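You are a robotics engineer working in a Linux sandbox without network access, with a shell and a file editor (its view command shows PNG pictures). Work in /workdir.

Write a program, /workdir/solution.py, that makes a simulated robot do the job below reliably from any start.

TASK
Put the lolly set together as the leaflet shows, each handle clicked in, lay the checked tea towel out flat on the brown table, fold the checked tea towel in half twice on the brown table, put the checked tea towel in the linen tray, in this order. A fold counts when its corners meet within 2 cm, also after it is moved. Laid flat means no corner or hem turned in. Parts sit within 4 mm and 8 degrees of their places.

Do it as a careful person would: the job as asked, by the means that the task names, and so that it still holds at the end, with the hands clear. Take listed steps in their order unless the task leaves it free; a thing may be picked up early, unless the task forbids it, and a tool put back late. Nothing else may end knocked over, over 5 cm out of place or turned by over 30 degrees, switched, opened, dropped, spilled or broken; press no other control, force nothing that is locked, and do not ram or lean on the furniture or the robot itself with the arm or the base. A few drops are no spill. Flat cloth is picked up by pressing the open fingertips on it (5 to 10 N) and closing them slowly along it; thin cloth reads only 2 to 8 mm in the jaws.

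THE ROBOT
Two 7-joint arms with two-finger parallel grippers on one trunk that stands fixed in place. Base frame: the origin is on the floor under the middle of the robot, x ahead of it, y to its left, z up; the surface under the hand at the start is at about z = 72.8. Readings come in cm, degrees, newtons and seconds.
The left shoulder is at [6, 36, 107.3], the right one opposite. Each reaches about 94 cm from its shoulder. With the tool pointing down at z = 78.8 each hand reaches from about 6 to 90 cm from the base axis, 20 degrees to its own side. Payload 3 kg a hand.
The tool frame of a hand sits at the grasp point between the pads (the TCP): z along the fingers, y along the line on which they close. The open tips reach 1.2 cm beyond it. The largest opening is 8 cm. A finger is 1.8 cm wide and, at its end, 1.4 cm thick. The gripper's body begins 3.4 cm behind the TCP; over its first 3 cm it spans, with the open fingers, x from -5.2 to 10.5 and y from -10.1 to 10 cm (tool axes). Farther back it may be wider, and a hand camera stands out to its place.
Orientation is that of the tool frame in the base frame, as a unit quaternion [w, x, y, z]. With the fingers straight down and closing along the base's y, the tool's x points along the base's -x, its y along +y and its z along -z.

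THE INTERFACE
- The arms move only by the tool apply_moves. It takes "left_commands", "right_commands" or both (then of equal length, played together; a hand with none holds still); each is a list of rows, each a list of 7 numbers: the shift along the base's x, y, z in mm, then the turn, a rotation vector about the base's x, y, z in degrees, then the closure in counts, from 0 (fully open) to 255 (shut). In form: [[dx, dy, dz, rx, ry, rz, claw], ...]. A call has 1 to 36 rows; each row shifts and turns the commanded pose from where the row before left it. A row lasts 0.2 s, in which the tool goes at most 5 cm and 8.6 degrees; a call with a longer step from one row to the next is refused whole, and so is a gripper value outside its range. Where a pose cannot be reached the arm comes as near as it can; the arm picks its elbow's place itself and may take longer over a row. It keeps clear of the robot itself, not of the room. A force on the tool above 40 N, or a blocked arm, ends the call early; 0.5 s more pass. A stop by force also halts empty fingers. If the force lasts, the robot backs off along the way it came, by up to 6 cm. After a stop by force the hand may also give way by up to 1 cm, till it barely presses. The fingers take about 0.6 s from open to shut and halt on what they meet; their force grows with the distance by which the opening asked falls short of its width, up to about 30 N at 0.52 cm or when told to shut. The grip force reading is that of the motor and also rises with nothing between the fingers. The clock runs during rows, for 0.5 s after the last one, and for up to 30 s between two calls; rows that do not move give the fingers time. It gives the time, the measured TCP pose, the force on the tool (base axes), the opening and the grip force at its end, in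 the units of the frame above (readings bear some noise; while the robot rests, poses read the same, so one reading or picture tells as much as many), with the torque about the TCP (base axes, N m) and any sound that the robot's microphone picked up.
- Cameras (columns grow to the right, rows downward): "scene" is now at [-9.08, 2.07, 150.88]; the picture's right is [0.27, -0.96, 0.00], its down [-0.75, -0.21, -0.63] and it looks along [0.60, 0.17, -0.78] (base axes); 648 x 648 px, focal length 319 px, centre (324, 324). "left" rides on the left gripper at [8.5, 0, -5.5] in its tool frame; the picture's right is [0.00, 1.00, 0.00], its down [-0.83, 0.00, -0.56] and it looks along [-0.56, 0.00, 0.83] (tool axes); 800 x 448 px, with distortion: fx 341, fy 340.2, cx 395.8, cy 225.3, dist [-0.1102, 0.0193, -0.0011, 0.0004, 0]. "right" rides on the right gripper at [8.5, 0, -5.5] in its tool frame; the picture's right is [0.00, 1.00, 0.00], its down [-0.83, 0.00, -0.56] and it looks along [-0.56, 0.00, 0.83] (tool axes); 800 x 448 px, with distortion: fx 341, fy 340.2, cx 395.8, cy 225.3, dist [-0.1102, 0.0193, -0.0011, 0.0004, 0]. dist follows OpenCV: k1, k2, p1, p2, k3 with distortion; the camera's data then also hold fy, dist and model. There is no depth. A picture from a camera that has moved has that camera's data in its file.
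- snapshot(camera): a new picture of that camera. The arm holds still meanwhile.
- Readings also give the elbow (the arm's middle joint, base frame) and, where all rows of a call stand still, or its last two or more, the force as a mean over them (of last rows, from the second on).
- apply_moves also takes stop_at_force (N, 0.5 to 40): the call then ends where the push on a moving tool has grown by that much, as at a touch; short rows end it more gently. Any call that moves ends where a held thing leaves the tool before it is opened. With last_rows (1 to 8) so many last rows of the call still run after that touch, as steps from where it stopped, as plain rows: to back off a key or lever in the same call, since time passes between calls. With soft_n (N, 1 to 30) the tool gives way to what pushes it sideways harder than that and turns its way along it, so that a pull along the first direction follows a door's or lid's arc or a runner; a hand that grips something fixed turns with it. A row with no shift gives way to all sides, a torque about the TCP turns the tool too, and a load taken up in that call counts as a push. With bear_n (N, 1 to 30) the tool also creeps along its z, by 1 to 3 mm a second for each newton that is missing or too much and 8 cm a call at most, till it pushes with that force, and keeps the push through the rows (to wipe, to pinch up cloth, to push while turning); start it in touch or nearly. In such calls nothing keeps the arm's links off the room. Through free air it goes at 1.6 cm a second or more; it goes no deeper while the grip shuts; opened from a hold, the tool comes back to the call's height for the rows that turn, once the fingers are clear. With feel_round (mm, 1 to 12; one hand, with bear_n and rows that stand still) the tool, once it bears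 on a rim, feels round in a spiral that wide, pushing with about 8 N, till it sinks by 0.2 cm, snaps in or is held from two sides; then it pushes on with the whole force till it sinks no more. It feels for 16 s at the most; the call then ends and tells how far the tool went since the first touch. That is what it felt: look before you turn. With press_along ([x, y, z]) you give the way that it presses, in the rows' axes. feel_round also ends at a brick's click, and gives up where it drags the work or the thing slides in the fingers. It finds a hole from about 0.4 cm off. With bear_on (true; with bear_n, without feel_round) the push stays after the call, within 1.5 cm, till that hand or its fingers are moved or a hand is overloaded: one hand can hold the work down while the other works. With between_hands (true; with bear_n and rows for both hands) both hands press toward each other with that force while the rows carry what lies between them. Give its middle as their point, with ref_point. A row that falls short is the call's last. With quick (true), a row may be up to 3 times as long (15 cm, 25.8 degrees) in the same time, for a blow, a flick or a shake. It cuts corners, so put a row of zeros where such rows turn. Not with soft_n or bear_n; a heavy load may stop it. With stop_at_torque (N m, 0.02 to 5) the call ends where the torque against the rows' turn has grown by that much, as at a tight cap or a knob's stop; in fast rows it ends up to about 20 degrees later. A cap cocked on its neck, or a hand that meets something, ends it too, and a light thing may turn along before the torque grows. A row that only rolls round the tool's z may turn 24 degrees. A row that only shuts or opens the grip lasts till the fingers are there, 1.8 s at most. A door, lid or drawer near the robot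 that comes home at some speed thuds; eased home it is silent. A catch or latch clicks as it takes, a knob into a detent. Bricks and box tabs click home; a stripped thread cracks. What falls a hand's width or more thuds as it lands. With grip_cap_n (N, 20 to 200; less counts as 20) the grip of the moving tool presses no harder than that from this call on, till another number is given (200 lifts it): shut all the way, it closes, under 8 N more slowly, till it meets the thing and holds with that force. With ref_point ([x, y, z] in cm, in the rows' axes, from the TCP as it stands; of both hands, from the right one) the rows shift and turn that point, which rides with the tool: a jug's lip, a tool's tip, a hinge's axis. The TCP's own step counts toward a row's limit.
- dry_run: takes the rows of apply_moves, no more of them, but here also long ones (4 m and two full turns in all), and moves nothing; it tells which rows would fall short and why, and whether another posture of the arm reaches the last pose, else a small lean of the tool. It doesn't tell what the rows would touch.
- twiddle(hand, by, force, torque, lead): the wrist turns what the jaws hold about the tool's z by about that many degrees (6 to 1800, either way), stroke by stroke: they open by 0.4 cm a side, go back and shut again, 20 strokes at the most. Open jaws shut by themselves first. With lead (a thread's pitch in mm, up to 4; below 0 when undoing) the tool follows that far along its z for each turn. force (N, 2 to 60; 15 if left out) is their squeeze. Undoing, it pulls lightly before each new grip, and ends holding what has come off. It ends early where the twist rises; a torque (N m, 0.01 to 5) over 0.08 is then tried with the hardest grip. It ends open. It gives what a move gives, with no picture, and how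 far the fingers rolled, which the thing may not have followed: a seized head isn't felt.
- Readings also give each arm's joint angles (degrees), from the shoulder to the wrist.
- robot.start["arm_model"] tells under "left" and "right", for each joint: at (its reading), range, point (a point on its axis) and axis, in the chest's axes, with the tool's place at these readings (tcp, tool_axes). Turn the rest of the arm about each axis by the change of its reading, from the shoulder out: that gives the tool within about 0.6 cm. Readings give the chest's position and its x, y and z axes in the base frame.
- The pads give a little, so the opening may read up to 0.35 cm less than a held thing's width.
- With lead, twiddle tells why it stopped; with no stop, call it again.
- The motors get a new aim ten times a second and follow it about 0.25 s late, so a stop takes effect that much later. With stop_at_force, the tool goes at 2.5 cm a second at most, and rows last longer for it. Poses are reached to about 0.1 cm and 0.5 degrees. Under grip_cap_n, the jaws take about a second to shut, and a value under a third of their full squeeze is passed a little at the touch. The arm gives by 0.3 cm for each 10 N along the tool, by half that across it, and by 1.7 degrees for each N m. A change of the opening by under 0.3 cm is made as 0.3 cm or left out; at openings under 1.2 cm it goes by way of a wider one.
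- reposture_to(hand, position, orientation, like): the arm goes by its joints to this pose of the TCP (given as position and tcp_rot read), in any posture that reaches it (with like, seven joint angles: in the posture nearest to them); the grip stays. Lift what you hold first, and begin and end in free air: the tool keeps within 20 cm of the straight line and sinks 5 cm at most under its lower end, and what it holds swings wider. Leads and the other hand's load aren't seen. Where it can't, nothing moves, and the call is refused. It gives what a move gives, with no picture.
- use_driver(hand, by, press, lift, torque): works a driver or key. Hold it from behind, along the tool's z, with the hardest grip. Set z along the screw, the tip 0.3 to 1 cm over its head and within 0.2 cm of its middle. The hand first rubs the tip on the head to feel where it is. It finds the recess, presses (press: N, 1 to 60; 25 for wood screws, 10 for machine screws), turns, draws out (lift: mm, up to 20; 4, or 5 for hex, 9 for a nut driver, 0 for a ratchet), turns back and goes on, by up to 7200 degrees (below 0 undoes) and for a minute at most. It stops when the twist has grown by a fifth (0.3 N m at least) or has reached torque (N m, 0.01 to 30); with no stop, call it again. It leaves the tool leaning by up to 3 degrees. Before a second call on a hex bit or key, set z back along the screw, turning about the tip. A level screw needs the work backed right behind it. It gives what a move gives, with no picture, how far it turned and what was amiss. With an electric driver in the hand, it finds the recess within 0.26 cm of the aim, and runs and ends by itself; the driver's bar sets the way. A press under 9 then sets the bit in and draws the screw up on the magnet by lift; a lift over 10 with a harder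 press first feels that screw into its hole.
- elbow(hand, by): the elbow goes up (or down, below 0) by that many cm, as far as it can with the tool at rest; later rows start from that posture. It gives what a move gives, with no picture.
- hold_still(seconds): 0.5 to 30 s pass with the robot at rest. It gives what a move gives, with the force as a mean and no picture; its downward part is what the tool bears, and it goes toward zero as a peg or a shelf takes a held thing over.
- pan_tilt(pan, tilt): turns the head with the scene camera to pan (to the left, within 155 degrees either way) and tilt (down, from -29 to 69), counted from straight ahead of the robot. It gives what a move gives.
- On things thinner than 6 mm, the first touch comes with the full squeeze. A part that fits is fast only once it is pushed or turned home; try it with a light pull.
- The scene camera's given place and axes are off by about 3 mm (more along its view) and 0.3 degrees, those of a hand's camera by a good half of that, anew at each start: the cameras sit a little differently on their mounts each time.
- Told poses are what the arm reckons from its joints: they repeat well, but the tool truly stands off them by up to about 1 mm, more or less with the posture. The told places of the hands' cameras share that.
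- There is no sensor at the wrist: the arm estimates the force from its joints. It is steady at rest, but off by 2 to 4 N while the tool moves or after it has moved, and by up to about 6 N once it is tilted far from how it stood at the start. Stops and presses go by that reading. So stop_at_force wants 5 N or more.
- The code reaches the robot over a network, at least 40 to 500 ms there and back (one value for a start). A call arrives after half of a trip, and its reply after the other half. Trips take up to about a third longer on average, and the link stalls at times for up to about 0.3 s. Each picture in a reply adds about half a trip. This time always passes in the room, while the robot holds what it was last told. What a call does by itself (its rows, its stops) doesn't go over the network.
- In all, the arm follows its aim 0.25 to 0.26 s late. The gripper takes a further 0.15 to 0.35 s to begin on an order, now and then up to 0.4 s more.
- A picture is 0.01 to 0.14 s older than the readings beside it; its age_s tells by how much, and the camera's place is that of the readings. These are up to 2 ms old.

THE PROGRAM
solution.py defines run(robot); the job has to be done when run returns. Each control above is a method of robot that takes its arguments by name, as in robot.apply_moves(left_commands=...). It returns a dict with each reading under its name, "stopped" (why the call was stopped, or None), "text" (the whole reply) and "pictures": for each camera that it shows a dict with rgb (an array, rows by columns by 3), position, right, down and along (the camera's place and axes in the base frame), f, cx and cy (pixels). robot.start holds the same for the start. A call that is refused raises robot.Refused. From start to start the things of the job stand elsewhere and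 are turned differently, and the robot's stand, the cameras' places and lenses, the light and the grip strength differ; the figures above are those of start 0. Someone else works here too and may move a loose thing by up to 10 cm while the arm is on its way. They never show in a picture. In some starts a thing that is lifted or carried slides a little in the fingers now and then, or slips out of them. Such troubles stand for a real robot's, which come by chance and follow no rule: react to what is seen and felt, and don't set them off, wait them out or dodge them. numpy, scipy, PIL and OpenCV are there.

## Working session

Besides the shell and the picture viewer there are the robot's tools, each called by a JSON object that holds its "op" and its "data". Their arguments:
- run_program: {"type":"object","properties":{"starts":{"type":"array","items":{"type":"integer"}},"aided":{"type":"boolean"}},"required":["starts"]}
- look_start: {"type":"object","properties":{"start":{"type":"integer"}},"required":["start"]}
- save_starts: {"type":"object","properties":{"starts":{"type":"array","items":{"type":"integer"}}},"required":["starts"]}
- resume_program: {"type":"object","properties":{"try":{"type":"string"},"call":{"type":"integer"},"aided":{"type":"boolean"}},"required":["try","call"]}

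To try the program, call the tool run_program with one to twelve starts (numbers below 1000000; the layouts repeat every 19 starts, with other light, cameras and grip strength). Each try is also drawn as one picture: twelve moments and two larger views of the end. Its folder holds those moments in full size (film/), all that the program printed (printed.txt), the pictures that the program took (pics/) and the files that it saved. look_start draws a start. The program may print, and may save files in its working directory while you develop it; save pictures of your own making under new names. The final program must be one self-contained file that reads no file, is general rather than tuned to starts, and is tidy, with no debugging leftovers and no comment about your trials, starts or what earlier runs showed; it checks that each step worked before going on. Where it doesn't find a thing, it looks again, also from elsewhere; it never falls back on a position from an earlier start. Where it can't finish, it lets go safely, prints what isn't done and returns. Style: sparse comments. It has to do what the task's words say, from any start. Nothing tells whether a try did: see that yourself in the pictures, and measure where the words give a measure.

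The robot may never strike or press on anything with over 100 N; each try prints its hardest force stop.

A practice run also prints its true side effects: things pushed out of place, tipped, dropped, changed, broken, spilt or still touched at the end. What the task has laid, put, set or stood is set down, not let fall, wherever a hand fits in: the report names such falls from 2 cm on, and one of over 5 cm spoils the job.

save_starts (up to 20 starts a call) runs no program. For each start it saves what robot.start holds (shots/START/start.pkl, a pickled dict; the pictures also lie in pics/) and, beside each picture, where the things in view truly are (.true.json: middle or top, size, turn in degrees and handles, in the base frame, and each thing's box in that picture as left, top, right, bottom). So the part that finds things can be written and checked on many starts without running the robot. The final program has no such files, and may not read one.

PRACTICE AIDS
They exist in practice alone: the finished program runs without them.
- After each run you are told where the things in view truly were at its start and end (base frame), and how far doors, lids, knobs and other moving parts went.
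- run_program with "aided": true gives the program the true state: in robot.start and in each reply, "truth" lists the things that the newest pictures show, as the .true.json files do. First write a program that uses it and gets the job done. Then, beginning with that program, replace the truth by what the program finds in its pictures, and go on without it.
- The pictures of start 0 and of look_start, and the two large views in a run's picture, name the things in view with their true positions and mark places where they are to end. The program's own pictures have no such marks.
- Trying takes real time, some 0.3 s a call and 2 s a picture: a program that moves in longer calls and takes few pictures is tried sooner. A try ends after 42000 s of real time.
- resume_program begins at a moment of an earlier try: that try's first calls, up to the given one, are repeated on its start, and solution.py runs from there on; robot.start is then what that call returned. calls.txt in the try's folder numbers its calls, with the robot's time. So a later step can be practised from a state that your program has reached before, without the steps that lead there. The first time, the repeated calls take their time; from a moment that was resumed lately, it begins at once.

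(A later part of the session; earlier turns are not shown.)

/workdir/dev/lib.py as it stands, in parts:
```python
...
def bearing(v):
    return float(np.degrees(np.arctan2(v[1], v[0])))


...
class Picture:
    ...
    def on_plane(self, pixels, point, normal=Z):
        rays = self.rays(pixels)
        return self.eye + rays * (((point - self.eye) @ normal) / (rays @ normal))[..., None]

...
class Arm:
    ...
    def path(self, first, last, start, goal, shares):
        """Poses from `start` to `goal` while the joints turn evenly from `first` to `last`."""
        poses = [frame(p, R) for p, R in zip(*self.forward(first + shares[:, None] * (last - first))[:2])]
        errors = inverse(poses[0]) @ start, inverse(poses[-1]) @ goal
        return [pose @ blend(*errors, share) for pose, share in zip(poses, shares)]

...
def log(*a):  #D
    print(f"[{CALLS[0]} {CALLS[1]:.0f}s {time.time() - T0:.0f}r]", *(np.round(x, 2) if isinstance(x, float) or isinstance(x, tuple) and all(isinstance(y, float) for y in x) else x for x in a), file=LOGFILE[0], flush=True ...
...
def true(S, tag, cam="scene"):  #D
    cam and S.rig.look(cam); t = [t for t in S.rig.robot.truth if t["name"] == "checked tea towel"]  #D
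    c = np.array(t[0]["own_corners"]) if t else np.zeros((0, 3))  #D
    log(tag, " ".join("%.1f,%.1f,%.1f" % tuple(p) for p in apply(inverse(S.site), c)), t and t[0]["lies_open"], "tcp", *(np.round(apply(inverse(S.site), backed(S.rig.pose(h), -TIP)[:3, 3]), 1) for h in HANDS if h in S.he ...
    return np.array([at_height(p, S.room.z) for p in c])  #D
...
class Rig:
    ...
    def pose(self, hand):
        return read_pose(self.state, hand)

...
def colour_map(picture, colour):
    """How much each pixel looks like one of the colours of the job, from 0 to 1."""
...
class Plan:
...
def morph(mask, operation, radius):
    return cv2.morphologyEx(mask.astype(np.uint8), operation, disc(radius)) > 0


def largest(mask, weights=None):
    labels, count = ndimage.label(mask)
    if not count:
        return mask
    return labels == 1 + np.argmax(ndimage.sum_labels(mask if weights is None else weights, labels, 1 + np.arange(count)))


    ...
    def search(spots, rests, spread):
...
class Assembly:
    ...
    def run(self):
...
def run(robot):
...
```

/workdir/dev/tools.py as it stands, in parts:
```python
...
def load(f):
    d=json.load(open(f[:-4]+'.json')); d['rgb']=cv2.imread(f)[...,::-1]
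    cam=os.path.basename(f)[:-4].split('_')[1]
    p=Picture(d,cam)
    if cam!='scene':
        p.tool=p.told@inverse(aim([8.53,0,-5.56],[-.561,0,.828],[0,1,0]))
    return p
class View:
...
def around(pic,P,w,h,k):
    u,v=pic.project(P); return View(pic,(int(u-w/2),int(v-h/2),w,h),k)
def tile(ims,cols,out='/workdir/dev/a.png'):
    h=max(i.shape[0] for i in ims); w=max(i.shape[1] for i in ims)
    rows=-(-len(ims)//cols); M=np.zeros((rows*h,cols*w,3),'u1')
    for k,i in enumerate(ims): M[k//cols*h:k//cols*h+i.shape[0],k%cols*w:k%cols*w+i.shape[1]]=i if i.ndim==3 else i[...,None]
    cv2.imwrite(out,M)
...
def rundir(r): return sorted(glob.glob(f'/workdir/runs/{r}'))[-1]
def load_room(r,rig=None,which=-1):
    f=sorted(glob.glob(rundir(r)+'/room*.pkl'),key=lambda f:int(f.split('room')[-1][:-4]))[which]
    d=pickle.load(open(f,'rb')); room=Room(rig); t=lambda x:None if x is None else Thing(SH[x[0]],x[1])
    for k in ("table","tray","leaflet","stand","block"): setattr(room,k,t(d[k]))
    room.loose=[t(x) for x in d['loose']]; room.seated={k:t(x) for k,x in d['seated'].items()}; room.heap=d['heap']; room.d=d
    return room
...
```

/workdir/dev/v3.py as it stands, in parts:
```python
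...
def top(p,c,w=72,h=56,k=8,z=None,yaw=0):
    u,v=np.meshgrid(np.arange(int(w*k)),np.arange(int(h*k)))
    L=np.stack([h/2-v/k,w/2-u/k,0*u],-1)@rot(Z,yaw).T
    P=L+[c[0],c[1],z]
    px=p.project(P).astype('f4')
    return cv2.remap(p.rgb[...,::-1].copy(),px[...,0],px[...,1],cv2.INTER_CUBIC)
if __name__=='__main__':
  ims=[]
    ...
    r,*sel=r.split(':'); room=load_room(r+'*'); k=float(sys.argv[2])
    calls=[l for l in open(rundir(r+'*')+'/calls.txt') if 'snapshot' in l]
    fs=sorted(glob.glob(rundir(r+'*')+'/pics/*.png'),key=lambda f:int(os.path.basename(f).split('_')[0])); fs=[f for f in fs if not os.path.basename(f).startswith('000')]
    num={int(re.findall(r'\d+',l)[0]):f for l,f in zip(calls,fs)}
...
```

```bash
cd /workdir; grep -h -o '{[^{]*"checked tea towel".*' shots/13/pics/*scene.true.json | head -c 900; echo; ls shots/13/pics; python3 -c "
import json,glob
d=json.load(open(glob.glob('/workdir/shots/13/pics/*scene.true.json')[0]))
d=d if isinstance(d,list) else d.get('things',d)
for t in d:
    if 'towel' in str(t): print(t)
"; grep -E "FOLD1|up 1" runs/074_start13/log.txt | cut -c1-200; cat src/18_room.py
```

```text
{"name": "checked tea towel", "centre": [65.1, 17.1, 75.1], "corners": [[80.4, 27.3, 73.4], [68.1, 32.5, 76.5], [53.9, 8.3, 73.7], [64.3, 4.2, 74.3]], "top_z": 80.5, "own_corners": [[56.9, 12.7, 73.1], [64.3, 4.2, 74.3], [75.3, 28.1, 73.1], [60.7, 28.8, 73.2]], "lies_open": 0.25, "box": [270, 276, 353, 340]}, {"name": "brown table", "top": [74.2, 15.3, 73.0], "size": [128.0, 70.0], "yaw": -84.0}, {"name": "tray", "top": [60.6, 60.0, 73.6], "size": [21.8, 29.8], "yaw": -95.0}, {"name": "drying block", "centre": [75.0, -23.3, 74.5], "size": [16.4, 5.2, 3.0], "yaw": -84.0, "tilt": 0, "foot_top_z": [73.0, 76.0], "box": [413, 293, 468, 312]},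 {"name": "lolly set leaflet", "centre": [95.6, -16.6, 86.2], "size": [42.0, 19.3, 26.5], "yaw": -72.0, "tilt": 0, "foot_top_z": [73.0, 99.5], "box": [357, 189, 483, 287]}]}

000_left.json
000_left.png
000_left.true.json
000_right.json
000_right.png
000_right.true.json
000_scene.json
000_scene.png
000_scene.true.json
{'name': 'checked tea towel', 'centre': [65.1, 17.1, 75.1], 'corners': [[80.4, 27.3, 73.4], [68.1, 32.5, 76.5], [53.9, 8.3, 73.7], [64.3, 4.2, 74.3]], 'top_z': 80.5, 'own_corners': [[56.9, 12.7, 73.1], [64.3, 4.2, 74.3], [75.3, 28.1, 73.1], [60.7, 28.8, 73.2]], 'lies_open': 0.25, 'box': [270, 276, 353, 340]}
[23 1048s 129r] up 1 11.8,25.0,3.4 -19.3,8.6,3.5 -19.9,8.5,3.5 11.7,24.7,3.3 03:0.3(-0.1,-0.3,-0.1) 12:0.5(-0.5,-0.1,0.0) [0.26, 0.26]
[33 1081s 179r] FOLD1 17.7,18.1,0.2 -14.2,2.5,0.1 -14.4,1.7,0.2 17.7,17.5,-0.0 03:0.6(-0.1,-0.6,-0.2) 12:0.8(-0.3,-0.8,0.1) [6.03, 6.03]
[49 1127s 221r] FOLD1 17.7,18.1,0.2 -14.2,2.5,0.1 -14.4,1.7,0.2 17.7,17.5,-0.0 03:0.6(-0.1,-0.6,-0.2) 12:0.8(-0.3,-0.8,0.1) [3.2, 6.03]
class Room:
    """What stands where, and moves of the arms that keep clear of it."""

    def __init__(self, rig):
        self.rig = rig
        self.table = self.rim = self.tray = self.leaflet = self.stand = self.block = None
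        self.loose, self.seated, self.carried = [], {}, {}
        self.heap, self.felt = np.zeros((0, 3)), False

    @property
    def z(self):
        return TABLE_HEIGHT if self.table is None else self.table.pose[2, 3]

    def things(self, but=None):
        fixed = [self.tray, self.leaflet, self.stand, self.block]
        return [t for t in fixed + self.loose + list(self.seated.values()) if t is not None and t is not but]

    def obstacles(self, but=None):
        return np.vstack([np.zeros((1, 3))] + [t.skin for t in self.things(but)])

    def hand_room(self, parts, points):
        return min(clearance(parts, points), *(p.lowest - self.z for p in parts))

    def arm_room(self, hand, joints, points):
        balls = self.rig.arms[hand].balls(joints)[0]
        high = points[points[:, 2] > balls[:, 2].min() - ARM_RADIUS - 4]
        return norm(balls[:, None] - high).min(initial=balls[:, 2].min() - self.z) - ARM_RADIUS

    def room_between(self, joints):
        """Distance from each arm to the other arm and hand."""
        balls = {h: self.rig.arms[h].balls(joints[h])[0] for h in HANDS}
        room = norm(balls["left"][:, None] - balls["right"]).min() - 2 * ARM_RADIUS
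        for hand in HANDS:
            body = Thing(GRIPPER, self.rig.arms[hand].tool_at(joints[hand]))
            room = min(room, body.distance(balls[OTHER[hand]]).min() - ARM_RADIUS)
        return room

    def solids(self, hand, tool):
        parts = hand_parts(tool, self.rig.asked[hand])
        if hand in self.carried:
            shape, hold = self.carried[hand]
            parts.append(Thing(shape, tool @ inverse(hold)))
        return parts

    def raised(self, pose, level):
        return shifted(pose, max(0.0, self.z + level - pose[2, 3]) * Z)

    def ways(self, hand, start, goal):
        """Ways from one pose with its joints to another, which rise over what stands between.

        The tool turns as evenly turning joints would turn it. With a part in the hand, the ways that
        keep it low and far from the table's rim come first.
        """
        arm, relief, shares = self.rig.arms[hand], self.relief(), np.linspace(0, 1, 41)
        poses = np.array(arm.path(start[1], goal[1], start[0], goal[0], shares))
        solids = self.solids(hand, np.eye(4))
        cloud = np.unique(skin_of(solids).round(), axis=0) @ poses[:, :3, :3].transpose(0, 2, 1)
        tracks, (a, b), found = [poses[:, :3, 3]], poses[[0, -1], :3, 3], []
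        if hand in self.carried:
            for bulge, (early, late) in itertools.product((0, 7, -7, 14, -14, 21, -21), ((0, 1), (0, 0.5), (0.5, 1))):
                s = ramp(shares, early, late)[:, None]
                tracks.append(a + s * (b - a) + bulge * np.sin(np.pi * s) * unit(np.cross(b - a, Z)))
        for track, spare in itertools.product(tracks, (0, 8, 18)):
            points = track[:, None] + cloud
            lift = (self.z + relief(points) - points[..., 2]).max(1) + spare + 1.5 * (hand not in self.carried) * np.sin(np.pi * shares)
            lift = ndimage.maximum_filter1d(np.maximum(lift, 0), 3)
            track = track + (lift - 50 * np.abs(shares[:, None] - shares)).max(1, keepdims=True) * Z
            load = track + poses[:, :3, :3] @ solids[-1].middle
            risk = load[:, 2] + (0.7 * np.maximum(18 - self.rim_distance(load), 0) if hand in self.carried else 0)
            found.append((risk.max() + risk.mean() + 0.04 * norm(np.diff(load, axis=0)).sum() + 0.1 * spare, track))
        steps = np.clip(np.arange(-4, len(shares) + 4), 0, len(shares) - 1)
        for _, track in sorted(found, key=lambda way: way[0]):
            way = poses[steps]
            way[:, :3, 3] = np.vstack([np.linspace(a, track[0], 5)[:-1], track, np.linspace(track[-1], b, 5)[1:]])
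            joints, slack = arm.solve(way, start[1] + shares[steps, None] * (goal[1] - start[1]), 12)
            if slack.min() >= 0:
                yield way, joints

    def mutual_room(self, now, ways):
        room = 3.0
        for k in range(1, len(next(iter(ways.values()))[0]), 2):
            tools, joints = ({h: ways[h][part][k] if h in ways else now[h][part] for h in HANDS} for part in (0, 1))
            room = min(room, self.room_between(joints))
            if gap(*tools.values())[0] < 40:
                room = clearance(self.solids("left", tools["left"]), skin_of(self.solids("right", tools["right"])), room)
        return room

    def route(self, now, goals):
        """The first ways to the goals on which the arms have room, and that room."""
        points, chosen, least = self.obstacles(), {}, np.inf
        for hand in sorted(goals, key=lambda h: h not in self.carried):
            best = -np.inf, None
            for way in itertools.islice(self.ways(hand, now[hand], goals[hand]), 30):
                rooms = np.array([self.arm_room(hand, joints, points) for joints in way[1]])
                room = min(rooms[:7].min() + max(1.0, 1.5 - rooms[0]), rooms[7:-6].min(), rooms[-6:].min() + 1.0)
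                if room > best[0] and len(chosen) + 1 == len(goals):
                    room = min(room, self.mutual_room(now, {**chosen, hand: way}))
                if room > best[0] + 0.2:
                    best = room, way
                if room > 1.2:
                    break
            if best[1] is None:
                return best
            least, chosen[hand] = min(least, best[0]), best[1]
        return least, chosen

    def travel(self, goals, seeds=None):
        """Takes the hands to their goals, one after the other if need be."""
        rig, best, stops = self.rig, (-np.inf, []), {}
        for hand, goal in goals.items():
            (joints,), (slack,) = rig.arms[hand].solve(goal, (seeds or {}).get(hand))
            if slack < 0:
                raise Failure(f"a goal is out of the {hand} arm's reach")
            if not rig.is_at(hand, goal, 0.2):
                stops[hand] = goal, joints
        homes = {h: (self.home(h), rig.arms[h].solve(self.home(h))[0][0]) for h in stops if h not in self.carried}
        orders = [[stops] if stops else []]
        if len(stops) == 2:
            orders += [[{a: stops[a]}, {b: stops[b]}] for a, b in OTHER.items()]
            orders += [[{b: homes[b]}, {a: stops[a]}, {b: stops[b]}] for a, b in OTHER.items() if b in homes]
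        elif homes:
            orders.append([homes, stops])
        for posture, order in itertools.product((rig.joints, lambda h: rig.arms[h].solve(rig.pose(h))[0][0]), orders):
            now, legs, room = {h: (rig.pose(h), posture(h)) for h in HANDS}, [], np.inf
            for leg in order:
                free, ways = self.route(now, leg)
                now, legs, room = {**now, **leg}, legs + [ways], min(room, free)
            if room > best[0] + 0.3:
                best = room, legs
            if room > 1.0:
                break
        log("travel", list(goals), round(best[0], 1), [list(w) for w in best[1]]) if best[0] < 1.2 or len(best[1]) > 1 else 0  #D
        if best[0] < 0.3:
            raise Failure("there is no clear way for the arms")
        for ways in best[1]:
            [log("    high", h, *(round(f([self.solids(h, t)[-1].middle[2] - self.z for t in ways[h][0]]), 1) for f in (np.mean, np.max))) for h in ways if h in self.carried]  #D
            self.check(rig.swing(ways, 2.5 if set(ways) & set(self.carried) else 4.6), {h: way[0][-1] for h, way in ways.items()})

    def go(self, goals, **options):
        if not all(self.rig.is_at(h, goal, 0.05) for h, goal in goals.items()):
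            stopped = self.rig.move_both(goals, **options)
            if not stopped and not all(self.rig.is_at(h, goal, 0.3) for h, goal in goals.items()):
                stopped = self.rig.move_both(goals)
            self.check(stopped, goals)

    def check(self, stopped, goals):
        if stopped:
            raise Failure(f"a move was stopped: {stopped}")
        if not all(self.rig.is_at(h, goal, 0.6) for h, goal in goals.items()):
            log(self.rig.state["text"])  #D
            raise Failure("a hand did not get to its goal")

    def home(self, hand):
        return down([42, 50 * SIDE[hand], self.z + 48], 0, 20)

    def park(self, hands=HANDS):
        rig = self.rig
        for _ in range(4):
            with contextlib.suppress(Failure):
                return self.travel({h: self.home(h) for h in hands})
            log("PARK escape")  #D
            rig.move_both({h: [shifted(rig.pose(h), 4 * Z + out * unit(self.home(h)[:3, 3] - rig.place(h))) for out in (0, 7)]
                           for h in hands}, speed=1.5)
        raise Failure("the arms do not get clear")

    def vantage(self, hand, target, distance, yaw, lean=-12):
        """The reachable pose nearest to the wished one from which a hand's camera looks at the target."""
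        poses, costs = [], []
        for turn, tilt, scale in itertools.product((0, 20, -20, 45, -45), (0, 12, -12, 24, -24, 40), (1, 0.8, 1.2)):
            tool = down((0, 0, 0), yaw + turn, lean + tilt)
            camera = tool @ self.rig.mounts[hand]
            poses.append(shifted(tool, target - scale * distance * camera[:3, 2] - camera[:3, 3]))
            costs.append(abs(turn) + abs(tilt) + 60 * abs(scale - 1))
        joints, slack = self.rig.arms[hand].solve(poses)
        points = self.obstacles()
        for k in np.argsort(costs + 2 * np.maximum(22 - slack, 0)):
            if slack[k] > 3 and min(self.hand_room(hand_parts(poses[k], OPEN), points),
                                    self.arm_room(hand, joints[k], points),
                                    self.room_between({hand: joints[k], OTHER[hand]: self.rig.joints(OTHER[hand])})) > 2.5:
                return poses[k]
        return None

    def look_at(self, hand, target, distance, yaws, lean=-12):
        pictures = []
        for yaw in yaws:
            pose = self.vantage(hand, target, distance, yaw, lean)
            if pose is not None:
                self.travel({hand: pose})
                pictures.append(self.rig.look(hand))
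        return pictures

    def hidden(self, picture):
        """Pixels in which the robot or a thing hides the table."""
        rig, things = self.rig, hiders(picture, self.things(self.tray))
        arms = np.zeros((picture.height, picture.width), np.uint8)
        for hand in set(HANDS) - {picture.camera}:
            things += hand_parts(rig.pose(hand), rig.opening(hand))
            for ball in rig.arms[hand].balls(rig.joints(hand))[0]:
                Thing(BALL, frame(ball)).draw(picture, arms)
        return shadow(picture, things, 3) | (arms > 0)

    def towel_site(self, but=()):
        """The best place for the open towel, its long side across."""
        sites = np.array([frame((x, y, 0), rot(Z, turn)) for turn, x, y in
                          itertools.product(range(-9, 10, 3), np.arange(19, 27, 0.5), range(-8, 22))])
        corners = np.array([apply(site, CORNERS) for site in sites])
        points = apply(inverse(self.table.pose), np.vstack([t.skin for t in self.things() if t not in but]))
        points = points[points[:, 2] < 2]
        free = np.array([(np.abs(apply(inverse(site), points)) - CORNERS[0])[:, :2].max(1).min() for site in sites])
        reach = np.max([self.rig.arms[h].span(apply(self.table.pose, corners[:, k])) for k, h in enumerate(HANDS)], 0)
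        lacks = np.maximum([5 - free, 4.5 - corners[..., 0].min(1), (reach - 82) / 2], 0)
        k = np.argmin((lacks ** 2).sum(0) + 0.1 * reach)
        return self.table.pose @ sites[k]

    def rim_site(self, but=()):
        """The place on the table's rim, in front of the robot, behind which there is room for the towel folded once."""
        front = apply(inverse(self.table.pose), 15 * X)[1]
        sites = [self.table.pose @ frame((-1.2, front + left, 0)) for left in range(16)]
        points = skin_of(t for t in self.things() if t not in but)
        lacks = [max(4.5 - Thing(LANE, site).distance(points).min(), 0) for site in sites]
        return sites[np.argmin(np.square(lacks) + np.arange(16))]

    def calibrate_cameras(self):
        pictures = {h: [] for h in HANDS}
        for width in (5.0, 1.5):
            self.rig.grip(HANDS, width)
            for hand in HANDS:
                pictures[hand].append(self.rig.look(hand))
        for hand in HANDS:
            error, share = calibrate_mount(pictures[hand])
            log("mount", error[:3, 3], share)  #D
            if share > 0.4:
                self.rig.mount_errors[hand] = error

    def find_furniture(self):
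        for pan, tilt in ((0, 45), (15, 40), (-15, 50)):
            self.rig.turn_head(pan, tilt)
            picture = self.rig.look("scene")
            self.table = self.table or find_table(picture, self.z)
            if self.table:
                self.tray = self.tray or find_tray(picture, self.table)
                self.leaflet = self.leaflet or find_leaflet(picture, self.table)
                self.heap = find_heap(picture, self.table)
            if self.tray and self.leaflet:
                return
        if self.table is None:
            raise Failure("the table was not found")

    def feel_table(self, pictures):
        """Finds the table's height by a touch where the pictures show it bare."""
        plan, rig = Plan(self.table.pose, (0, 48), (-63, 10), 0.5), self.rig
        bare = np.max([plan.lay(p, colour_map(p, "brown")) for p in pictures], 0) > 0.5
        bare &= np.max([plan.lay(p, colour_map(p, c)) for p in pictures for c in ("orange", "green", "blue")], 0) < 0.5
        taken = plan.points[morph(~bare, cv2.MORPH_OPEN, 1)]
        spots, rim, free = self.free_spots((40, 68), (-60, 10))
        free = np.min([free, cKDTree(taken).query(spots)[0], 2 * rim], 0)
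        tools = [down(spots[k] + TIP * Z, yaw) for k in np.argsort(-free)[:12] for yaw in (0, 30, -30, 60, -60, 90)]
        points, rig.asked["right"] = np.vstack([self.obstacles(), taken + 6 * Z]), 1.5
        touch = max((tool for tool, slack in zip(tools, rig.arms["right"].solve([shifted(t, 16 * Z) for t in tools])[1])
                     if slack > 8), key=lambda tool: clearance(hand_parts(tool, 1.5), points), default=tools[0])
        self.travel({"right": shifted(touch, 16 * Z)})
        rig.move("right", shifted(touch, 2.5 * Z), speed=0.5, stop_at_force=8)
        if not rig.probe("right", shifted(touch, -2.5 * Z), 0.2, 6) or not rig.is_at("right", touch, 2.4):
            raise Failure("the table is not where it was seen")
        rise, self.felt = (rig.place("right")[2] - touch[2, 3]) * Z, True
        for thing in [self.table] + self.things():
            thing.pose = shifted(thing.pose, rise)
        self.go({"right": shifted(touch, 16 * Z)})

    def rim_distance(self, points):
        local = apply(inverse(self.table.pose), points)
        return np.min([local[:, 0], 70 - local[:, 0], 64 - np.abs(local[:, 1])], 0)

    def free_spots(self, xs, ys):
        """Places on the table and the distance of each from its rim and from the nearest thing."""
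        spots = Plan(frame(self.z * Z), xs, ys, 2.0).points.reshape(-1, 3)
        taken = cKDTree(np.vstack([self.obstacles(), self.heap])[:, :2])
        return spots, self.rim_distance(spots), taken.query(spots[:, :2])[0]

    def relief(self):
        """A function that tells how high over the table a hand has to keep at given points."""
        plan = Plan(frame(), (0, 140), (-130, 130), 1.0)
        heights = np.full(plan.points.shape[:2], 2.0, np.float32)
        points = np.vstack([self.obstacles() + 2 * Z, self.heap + 1.5 * Z])
        columns, rows = np.clip(plan.cells(points).round().astype(int), 0, (139, 259)).T
        np.maximum.at(heights, (rows, columns), points[:, 2] - self.z)
        heights = cv2.dilate(heights, disc(2))
        return lambda places: sample(heights, plan.cells(places), cv2.INTER_NEAREST)
```

```bash
cd /workdir; for s in 3 15 24 22 14; do echo == $s; grep -E "sheet \||SHEET 0.[6-9]" runs/086_start$s/log.txt | head -8 | sed -E 's/corners.*\|/|/' | cut -c1-170; done
```

```text
== 3
[378 879s 1228r] sheet | 21.1,-25.0,36.1 23.0,-26.4,6.1 16.6,22.8,3.9 21.2,25.1,36.9 0.12 tcp [22.  24.2 35.5] [ 22.  -24.2  36.3]
[385 895s 1260r] SHEET 0.95 50.8 35.4 | -20.7,-24.0,0.8 12.2,-21.4,-0.0 10.1,23.1,-0.0 -21.5,25.2,0.8 0.94 tcp
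[461 1073s 1528r] sheet | 21.0,-24.9,37.4 21.9,-24.3,6.2 17.2,22.9,5.3 20.8,25.5,35.6 0.14 tcp [22.  24.3 35.5] [ 22.  -24.4  36.2]
[468 1089s 1553r] SHEET 0.93 50.9 35.6 | -20.9,-24.5,-0.0 11.9,-21.8,-0.0 11.5,26.1,-0.0 -20.4,25.6,-0.0 0.92 tcp
[494 1155s 1695r] sheet | 20.8,-24.5,36.6 20.9,-22.3,6.5 25.0,25.2,7.2 21.0,24.6,35.4 0.12 tcp [22.  23.6 35.5] [ 21.9 -23.6  36.2]
[501 1171s 1721r] SHEET 0.94 51.2 35.3 | -20.2,-24.0,1.1 13.6,-23.0,-0.0 11.4,27.6,-0.0 -21.5,25.0,0.3 0.94 tcp
[528 1235s 1850r] sheet | 20.7,-24.7,36.8 22.6,-23.6,6.8 23.0,25.3,6.6 21.2,24.7,35.2 0.11 tcp [22.  23.8 35.5] [ 21.9 -23.8  36.2]
[535 1251s 1876r] SHEET 0.93 51.2 35.0 | -20.3,-24.4,1.0 12.6,-21.6,-0.0 11.5,27.1,-0.0 -21.6,24.6,-0.0 0.93 tcp
== 15
[405 970s 1430r] sheet | 21.4,-25.3,36.7 21.5,-21.2,6.0 21.5,29.0,11.4 22.0,24.0,38.0 0.1 tcp [22.  24.8 36.7] [ 22.1 -24.8  35.9]
[412 986s 1456r] SHEET 0.93 51.6 35.9 | -20.7,-24.6,1.2 14.1,-23.3,0.1 6.9,26.3,0.1 -19.8,23.5,0.5 0.9 tcp
[436 1051s 1614r] sheet | 21.5,-23.1,36.8 21.5,-17.8,5.0 19.3,29.3,14.8 20.4,23.6,35.4 0.13 tcp [22.  22.6 36.7] [ 22.1 -22.6  35.9]
[443 1067s 1646r] SHEET 0.86 48.9 35.7 | -20.7,-22.1,0.5 14.3,-19.9,0.1 4.9,24.4,0.1 -21.0,25.1,0.1 0.83 tcp
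[470 1128s 1773r] sheet | 20.7,-25.0,36.3 22.3,-23.4,7.1 17.9,26.4,11.0 21.1,24.3,35.9 0.13 tcp [22.  23.9 36.7] [ 22.  -23.9  35.9]
[477 1144s 1803r] SHEET 0.90 51.1 34.4 | -20.7,-25.0,0.4 11.4,-23.6,0.1 6.2,26.4,0.1 -21.0,22.4,0.1 0.86 tcp
[504 1210s 1950r] sheet | 20.6,-25.5,35.8 22.1,-23.9,7.4 21.1,26.9,9.9 21.4,24.3,36.1 0.11 tcp [22.1 24.2 36.7] [ 22.  -24.2  35.9]
[511 1226s 1978r] SHEET 0.97 52.6 35.2 | -20.7,-25.5,0.7 11.3,-24.8,0.1 12.0,26.8,0.1 -21.1,23.6,1.5 0.92 tcp
== 24
[425 993s 1407r] sheet | 22.9,24.3,3.9 21.8,24.4,36.5 20.6,-25.7,37.1 26.4,-26.6,6.8 0.13 tcp [22.  24.4 35.9] [ 22.  -24.4  35.5]
[432 1009s 1432r] SHEET 0.95 51.2 35.5 | 15.9,25.4,0.2 -19.5,24.7,0.1 -20.9,-24.5,1.5 13.8,-26.4,0.3 0.96 tcp
[507 1172s 1656r] sheet | 23.6,24.9,4.8 22.0,24.5,35.9 20.6,-25.9,36.0 26.3,-26.2,5.7 0.11 tcp [22.  24.5 35.9] [ 22.  -24.4  35.5]
[514 1187s 1682r] SHEET 0.95 51.2 35.5 | 14.4,25.9,0.3 -20.4,24.2,0.1 -20.6,-25.4,1.4 13.8,-25.9,0.2 0.96 tcp
[542 1244s 1795r] sheet | 22.9,25.0,4.6 21.7,24.6,35.9 20.4,-26.0,36.7 26.3,-26.1,6.0 0.09 tcp [22.  24.3 35.9] [ 22.  -24.3  35.5]
[550 1261s 1820r] SHEET 0.94 51.2 35.7 | 13.9,26.1,0.3 -20.1,24.1,0.1 -21.2,-24.6,1.3 13.8,-25.7,0.2 0.95 tcp
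[577 1329s 1958r] sheet | 25.4,24.6,4.5 22.0,24.2,36.0 20.4,-26.1,36.4 24.8,-26.8,6.2 0.09 tcp [22.  24.2 35.9] [ 22.1 -24.3  35.4]
[584 1345s 1984r] SHEET 0.93 51.2 35.6 | 13.8,25.9,0.3 -20.0,23.8,0.1 -21.6,-23.7,0.3 13.7,-25.9,0.3 0.94 tcp
== 22
[508 1310s 2449r] sheet | 21.1,-22.2,36.4 22.7,-18.2,6.9 22.1,-5.2,26.1 21.3,21.6,35.5 0.16 tcp [22.  21.  35.9] [ 22.1 -21.3  36.6]
[713 1910s 4468r] sheet | 21.6,-23.0,36.3 29.9,-13.0,17.4 24.5,3.1,17.7 21.8,21.9,38.5 0.16 tcp [22.  22.6 35.8] [ 22.  -22.7  36.6]
[764 2062s 4833r] sheet | 25.1,-26.5,7.6 21.2,-21.9,37.9 20.4,23.1,36.3 20.7,-5.9,25.1 0.13 tcp [21.9 21.7 35.9] [ 22.2 -21.6  36.6]
[814 2223s 5247r] sheet | 22.2,-29.0,8.8 21.4,-21.7,38.3 20.6,23.5,36.4 19.6,-5.4,27.3 0.14 tcp [22.  22.1 35.9] [ 22.1 -22.   36.6]
[887 2445s 5768r] sheet | 21.5,-25.3,36.2 25.7,-22.1,10.4 20.4,-3.2,25.0 23.4,22.9,35.9 0.18 tcp [22.  24.7 35.9] [ 21.9 -24.7  36.6]
[1066 2981s 7300r] sheet | 27.3,-28.1,10.7 21.5,-22.4,36.0 20.2,23.0,37.1 21.2,-5.2,21.5 0.14 tcp [22.  21.6 35.9] [ 22.  -21.6  36.7]
[1208 3394s 8638r] sheet | 25.7,-21.9,6.9 21.2,-22.6,38.3 20.8,23.4,37.2 19.5,-3.4,24.0 0.14 tcp [22.  22.6 35.9] [ 22.  -22.6  36.6]
[1260 3549s 9000r] sheet | 28.2,-30.7,10.6 21.8,-22.1,36.0 20.2,22.8,37.8 18.6,-6.2,26.3 0.16 tcp [22.  21.5 35.9] [ 22.1 -21.6  36.6]
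== 14
[451 956s 1458r] sheet | 22.5,-22.6,37.5 21.1,7.0,25.9 25.5,29.7,8.1 21.6,22.3,38.2 0.15 tcp [22.  22.8 36.7] [ 22.  -22.9  35.5]
[540 1191s 2014r] sheet | 28.7,21.4,8.1 21.3,24.5,37.2 20.8,-25.8,36.0 23.3,2.6,20.5 0.14 tcp [21.9 24.4 36.6] [ 22.1 -24.5  35.5]
[690 1612s 3336r] sheet | 27.5,-24.9,6.6 21.6,-24.6,37.5 20.6,25.0,36.8 21.3,-6.7,26.2 0.16 tcp [22.  24.  36.7] [ 22.  -24.1  35.5]
[764 1811s 4010r] sheet | 25.2,-20.3,9.5 21.5,-24.7,37.2 20.7,25.1,36.7 23.0,-1.5,21.1 0.14 tcp [22.  24.2 36.7] [ 22.  -24.2  35.5]
[1044 2563s 6341r] sheet | 21.7,24.2,36.6 26.9,22.1,13.7 23.7,4.9,18.8 21.8,-25.2,35.9 0.16 tcp [22.  24.1 36.7] [ 22.1 -24.2  35.5]
[1204 3003s 7591r] sheet | 20.6,25.7,36.1 22.8,-3.5,27.6 26.4,-22.8,4.7 21.9,-24.5,37.2 0.14 tcp [22.  24.5 36.7] [ 21.9 -24.5  35.5]
[1293 3241s 8247r] sheet | 21.5,24.6,35.6 21.4,-4.7,25.7 25.8,-23.9,5.5 22.1,-23.6,36.9 0.13 tcp [22.1 23.7 36.6] [ 22.  -23.6  35.4]
[1383 3480s 8859r] sheet | 21.7,24.1,38.4 23.7,3.4,24.8 27.9,-16.8,7.9 21.4,-25.4,36.3 0.15 tcp [22.  24.7 36.7] [ 22.  -24.8  35.4]
```

```bash
cd /workdir/dev; cat > v4.py <<'E'
# v4.py cols size pattern run[:i,j].. : the last picture taken at or before each matching log line
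from v3 import *
def numbered(r):
    calls=[l for l in open(rundir(r+'*')+'/calls.txt') if 'snapshot' in l]
    fs=sorted(glob.glob(rundir(r+'*')+'/pics/*.png'),key=lambda f:int(os.path.basename(f).split('_')[0])); fs=[f for f in fs if not os.path.basename(f).startswith('000')]
    ns=[int(l.split()[0]) for l in calls][-len(fs):]; off=ns[0]-1
    return {n-off:f for n,f in zip(ns,fs)}
if __name__=='__main__':
  ims=[]; W=int(sys.argv[2])
  for r in sys.argv[4:]:
    r,*sel=r.split(':'); room=load_room(r+'*'); num=numbered(r)
    L=[l for l in open(rundir(r+'*')+'/log.txt') if re.search(sys.argv[3],l)]
    if sel and sel[0]: L=L[slice(*map(int,sel[0].split('-')))] if '-' in sel[0][1:] else [L[int(i)] for i in sel[0].split(',') if int(i)<len(L)]
    for l in L:
        n=int(l[1:].split()[0]); p=load(num[max(k for k in num if k<=n)])
        if p.camera=='scene':
            m=colour_map(p,'check')>.5; m=largest(morph(m,cv2.MORPH_CLOSE,5)); P=p.on_plane(np.argwhere(m)[:,::-1],np.array([0,0,room.z]),Z); c=(P.min(0)+P.max(0))/2
            im=top(p,c,64,48,k=W/64,z=room.z+.2,yaw=bearing(room.table.pose[:3,0])) if np.ptp(P,axis=0).max()<75 else around(p,c,260,195,W/260).im
        else:
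            box=[int(v) for v in sel[1].split(',')] if len(sel)>1 else (100,0,597,448); im=View(p,box,W/box[2]).im
        cv2.putText(im,os.path.basename(rundir(r+'*'))[9:]+' c%d '%n+l.split('] ',1)[1][:22],(4,14),0,.45,(0,255,255)); ims.append(im)
  tile(ims,int(sys.argv[1]))
E
python3 v4.py 5 320 'flaps' 086_start22:0-4 086_start14:0-4 086_start12:0-3 086_start9:0-2 086_start4:0-2; cd ..; for s in 22 12; do echo == $s;  grep -E "SHEET|TROUBLE|flaps|stretch|hang|pinch" runs/086_start$s/log.txt | head -32 | cut -c1-150; done
```

```text
== 22
[313 725s 833r] SHEET 0.23 29.3 20.1 corners [1.36 5.03 8.08 5.32] hems [2.77 6.24 6.31 4.03] at [-6.87  5.48] 40 | -14.7,-0.3,0.7 -7.4,-8.1,0.0 4.1,1
[322 752s 886r] pinch right w [8.] touch [-0.02] lean [(0, 0)] [0.44]
[324 759s 914r] hang 47.4 | -1.3,5.9,66.8 3.3,2.0,69.4 2.8,1.3,27.4 -11.0,1.2,26.7 0.09 tcp [ 0.   2.  67.4]
[335 796s 1031r] pinch left w [6.] touch [-0.08] lean [(0, 0)] [0.24]
[341 814s 1084r] hang 51.8 | -2.4,-31.6,8.6 4.4,-20.4,20.0 -1.6,-21.5,69.7 7.9,-24.4,36.7 0.09 tcp [  0.  -21.9  66.9]
[352 849s 1167r] pinch right w [6.6] touch [-0.03] lean [(0, 0)] [0.31]
[358 867s 1217r] hang 53.5 | 0.1,0.2,66.5 -4.3,3.3,38.6 5.6,7.2,10.4 4.1,2.4,21.2 0.08 tcp [-0.   2.  67.3]
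[368 897s 1294r] pinch left w [3.] touch [-0.05] lean [(0, 0)] [0.24]
[374 916s 1345r] hang 51.9 | 2.2,-31.7,11.0 3.2,-24.3,23.8 -0.4,-19.6,66.9 8.3,-21.7,39.7 0.07 tcp [ -0. -22.  67.]
[385 950s 1425r] pinch right w [4.6] touch [-0.02] lean [(0, 0)] [0.27]
[391 968s 1471r] hang 50.0 | -0.3,0.1,67.0 -3.6,0.6,38.9 4.9,7.0,12.7 -5.9,4.8,24.9 0.08 tcp [ 0.   1.9 67.4]
[403 1003s 1593r] pinch left w [5.4] touch [-0.06] lean [(0, 0)] [0.27]
[409 1021s 1644r] hang 54.0 | -7.2,-30.3,10.8 -0.6,-27.5,24.5 -0.4,-19.7,67.4 4.6,-26.9,38.9 0.07 tcp [  0.1 -21.9  66.9]
[420 1055s 1726r] pinch right w [4.] touch [-0.03] lean [(0, 0)] [1.33]
[426 1069s 1761r] TROUBLE the towel is not in the right hand 0.0,-32.9,0.0 3.4,-12.3,0.0 5.0,-1.8,3.3 5.4,10.7,0.0 0.26 tcp
[429 1075s 1765r] SHEET 0.26 42.1 16.0 corners [1.89 8.48 0.44 5.4 ] hems [6.52 7.2  3.4  4.16] at [ 1.96 -9.34] 10 | 0.0,-32.9,0.0 3.4,-12.3,0.0 5.0,
[437 1101s 1803r] pinch left w [6.6] touch [-0.04] lean [(0, 0)] [0.2]
[439 1109s 1827r] hang 52.2 | 8.3,-20.3,21.5 -3.9,-32.3,12.4 -9.1,-19.4,37.4 -0.1,-22.5,67.4 0.11 tcp [  0. -22.  67.]
[451 1141s 1906r] pinch right w [6.2] touch [-0.03] lean [(0, 0)] [0.37]
[457 1159s 1962r] hang 49.7 | -1.5,4.3,46.0 -2.8,4.0,70.2 0.8,5.7,25.6 -1.2,11.1,20.0 0.12 tcp [-0.   1.9 67.4]
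[469 1189s 2062r] pinch left w [8.] touch [0.11] lean [(0, 0)] [0.37]
[475 1208s 2125r] hang 61.7 | -0.2,-15.3,28.1 0.7,-32.5,18.9 3.5,-25.4,43.2 0.2,-21.2,66.3 0.11 tcp [  0. -22.  67.]
[485 1244s 2225r] pinch right w [7.2] touch [-0.01] lean [(0, 0)] [0.17]
[487 1255s 2261r] stretch 57.58 [ 0.2 -2.1 -0.4] [-0.6  0.3  0. ] False
[492 1272s 2324r] flaps -10 | -18.7,-9.8,0.4 6.6,-27.9,9.5 -15.2,10.4,0.0 6.6,22.6,6.6 0.51 tcp [ 6.6 21.6  6.9] [  6.5 -29.5   7. ]
[502 1297s 2403r] pinch right w [6.4] touch [-0.02] lean [(0, 0)] [0.2]
[515 1327s 2495r] SHEET 0.51 44.5 35.3 corners [23.71  2.04  0.54  1.46] hems [20.69  1.49  2.29 20.93] at [-2.72  2.03] 1 | -20.8,-20.5,0.1 13.1,-18.
[523 1350s 2531r] pinch right w [5.] touch [-0.03] lean [(0, 0)] [0.24]
[525 1357s 2560r] hang 49.1 | -0.3,0.1,67.1 6.5,-0.2,39.7 5.8,-0.8,11.0 -3.9,3.5,23.0 0.09 tcp [ 0.   2.  67.3]
[538 1391s 2694r] pinch left w [8.] touch [0.26] lean [(0, 0)] [0.31]
[544 1410s 2754r] hang 61.7 | 0.2,-32.7,20.6 -4.1,-23.3,24.4 1.9,-20.2,61.9 -1.9,-19.3,56.2 0.1 tcp [  0.  -22.   66.9]
[554 1442s 2847r] pinch right w [5.6] touch [-0.02] lean [(0, 0)] [0.34]
== 12
[215 482s 553r] TROUBLE a handle has to be put down where there is more room
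[344 798s 942r] SHEET 0.27 30.5 22.6 corners [2.37 6.57 3.12 6.97] hems [4.77 5.19 4.4  5.8 ] at [0.58 5.9 ] 2 | -6.6,-2.3,0.1 5.7,-4.6,2.9 3.7,16.6,0
[352 824s 993r] pinch right w [8.] touch [0.26] lean [(0, 0)] [0.24]
[354 831s 1017r] hang 49.1 | 0.3,23.0,37.9 -1.3,19.7,70.0 9.0,23.0,26.8 1.3,31.4,14.0 0.14 tcp [-0.  22.1 67. ]
[366 864s 1100r] pinch left w [8.] touch [-0.02] lean [(0, 0)] [0.24]
[372 882s 1151r] hang 58.6 | 2.4,-11.6,28.9 -8.0,-2.8,16.1 3.7,-8.4,37.8 -0.2,-6.6,70.3 0.13 tcp [ 0.1 -4.  67.4]
[383 918s 1250r] pinch right w [7.4] touch [-0.01] lean [(0, 0)] [0.28]
[385 928s 1284r] stretch 54.17 [-2.  -3.6  0.6] [2.4 3.7 0.6] True
[391 947s 1335r] hang 42.3 | 1.9,19.7,37.2 0.1,21.4,66.8 -3.2,17.5,36.0 2.2,31.2,21.2 0.11 tcp [ 0.  21.9 66.9]
[403 991s 1456r] pinch left w [8.] touch [-0.02] lean [(0, 0)] [0.22]
[409 1008s 1504r] hang 58.9 | 2.4,-6.8,20.3 1.0,-11.3,10.3 -0.7,-3.9,38.7 -0.6,-1.9,67.5 0.12 tcp [-0.  -3.9 67.4]
[419 1050s 1603r] pinch right w [6.2] touch [-0.01] lean [(0, 0)] [0.18]
[421 1060s 1630r] stretch 57.66 [-1.2 -0.7  0.5] [ 1.7 -1.  -0.1] False
[426 1078s 1680r] flaps 8 | -21.1,-7.4,0.1 8.5,-21.0,9.6 -16.6,14.9,0.1 8.5,31.2,8.2 0.55 tcp [ 8.5 29.6  7. ] [  8.5 -21.5   7. ]
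[436 1104s 1742r] pinch left w [6.4] touch [-0.02] lean [(0, 0)] [0.2]
[454 1138s 1830r] SHEET 0.49 48.0 33.8 corners [ 0.35 23.5   1.22  1.89] hems [20.92 20.67  3.12  1.92] at [-3.93  1.21] 3 | -6.2,5.9,0.1 -20.8,-22.3,
[462 1161s 1857r] pinch left w [5.8] touch [-0.03] lean [(0, 0)] [0.2]
[464 1168s 1881r] hang 61.3 | -5.3,-12.4,11.0 -0.3,-0.1,21.1 -0.1,-2.4,67.0 3.6,0.9,41.7 0.08 tcp [ 0.1 -4.  67.3]
[474 1197s 1951r] pinch right w [5.] touch [-0.02] lean [(0, 0)] [0.32]
[476 1208s 1977r] stretch 57.77 [-1.5  0.6  0.6] [ 0.6 -1.6  1.1] False
[481 1225s 2027r] flaps 14 | 8.6,-24.1,8.2 -17.5,-8.9,0.9 8.6,31.0,7.6 -16.6,13.0,0.1 0.5 tcp [ 8.5 29.5  6.9] [  8.5 -21.6   7.1]
[491 1250s 2088r] pinch left w [6.2] touch [-0.05] lean [(0, 0)] [0.18]
[508 1284s 2164r] SHEET 0.43 60.3 27.5 corners [ 1.51  2.43 22.34 16.58] hems [ 1.9  19.82 19.44 14.79] at [-13.52   7.66] 32 | -21.5,-24.2,1.0 -6.6,3
[517 1305s 2192r] pinch left w [4.2] touch [-0.02] lean [(0, 0)] [0.24]
[519 1313s 2215r] hang 52.0 | -7.4,-6.8,21.4 6.5,-3.3,10.8 -8.3,-7.7,38.8 0.2,-2.9,67.0 0.12 tcp [-0.  -4.  67.4]
[529 1352s 2316r] pinch right w [8.] touch [0.13] lean [(0, 0)] [0.36]
[535 1371s 2369r] hang 51.9 | 0.7,20.5,38.6 -0.2,22.4,67.4 -5.8,30.4,22.4 6.7,19.6,11.4 0.13 tcp [ 0.  21.9 66.9]
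[546 1405s 2464r] pinch left w [8.] touch [-0.05] lean [(12, 0)] [0.28]
[552 1422s 2523r] hang 55.9 | 2.2,-5.1,23.4 0.1,-10.9,11.9 -4.9,-9.4,38.3 -0.2,-1.8,66.7 0.11 tcp [-0.1 -4.  67.4]
[563 1455s 2619r] pinch right w [7.6] touch [-0.02] lean [(0, 0)] [0.0]
[572 1483s 2701r] pinch right w [8.] touch [-0.03] lean [(0, 0)] [0.32]
[574 1493s 2730r] stretch 57.69 [-2.2 -1.1  1.1] [ 2.6  0.1 -0.1] False
```

View /workdir/dev/a.png

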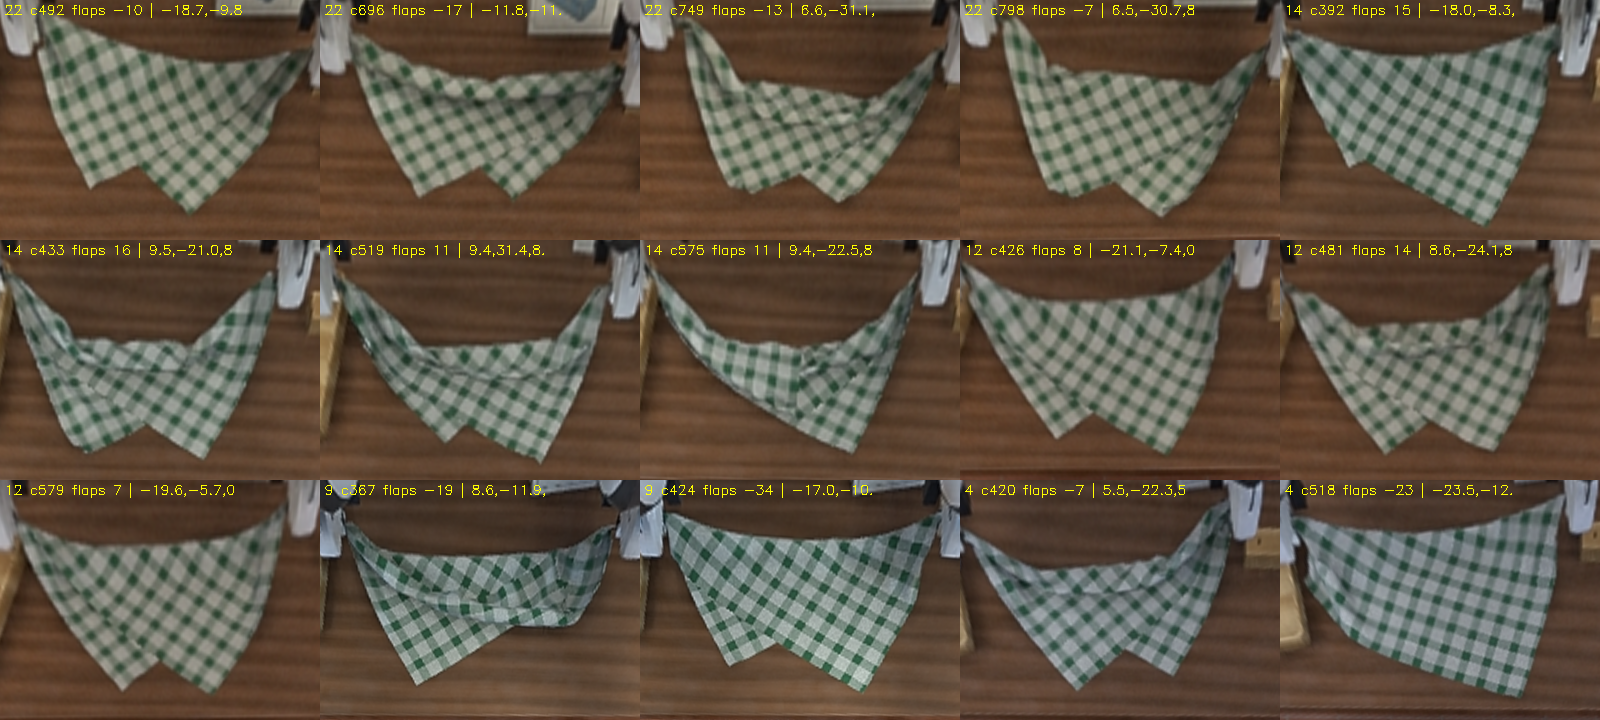

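```bash
cd /workdir/dev; python3 v4.py 5 320 'flaps' 086_start13:0-3 086_start3:0-3 086_start5:0-3 086_start15:0-3 086_start24:0-3; cd ..; grep -l "flaps" runs/0[3-7]*/log.txt | tr '\n' ' '; grep -n "slant" runs/056_start13/solution.py | head
```

```text
runs/031_start13/log.txt runs/033_start13/log.txt runs/034_start5/log.txt runs/071_start13/log.txt 2131:        slant = wrap(outline.weave(self.at(self.edge + 13, self.centre / 2), 5) - bearing(self.way(1, 0)), 90)
2132:        top = "left" if slant < 0 else "right"
2133:        tell(self.rig, f"flaps {slant:.0f} " + " ".join(f"{apply(inverse(self.site), c.tip)[:2] - [self.edge, self.centre / 2]}{c.angle:.0f}" for c in outline.corners()))  #D
```

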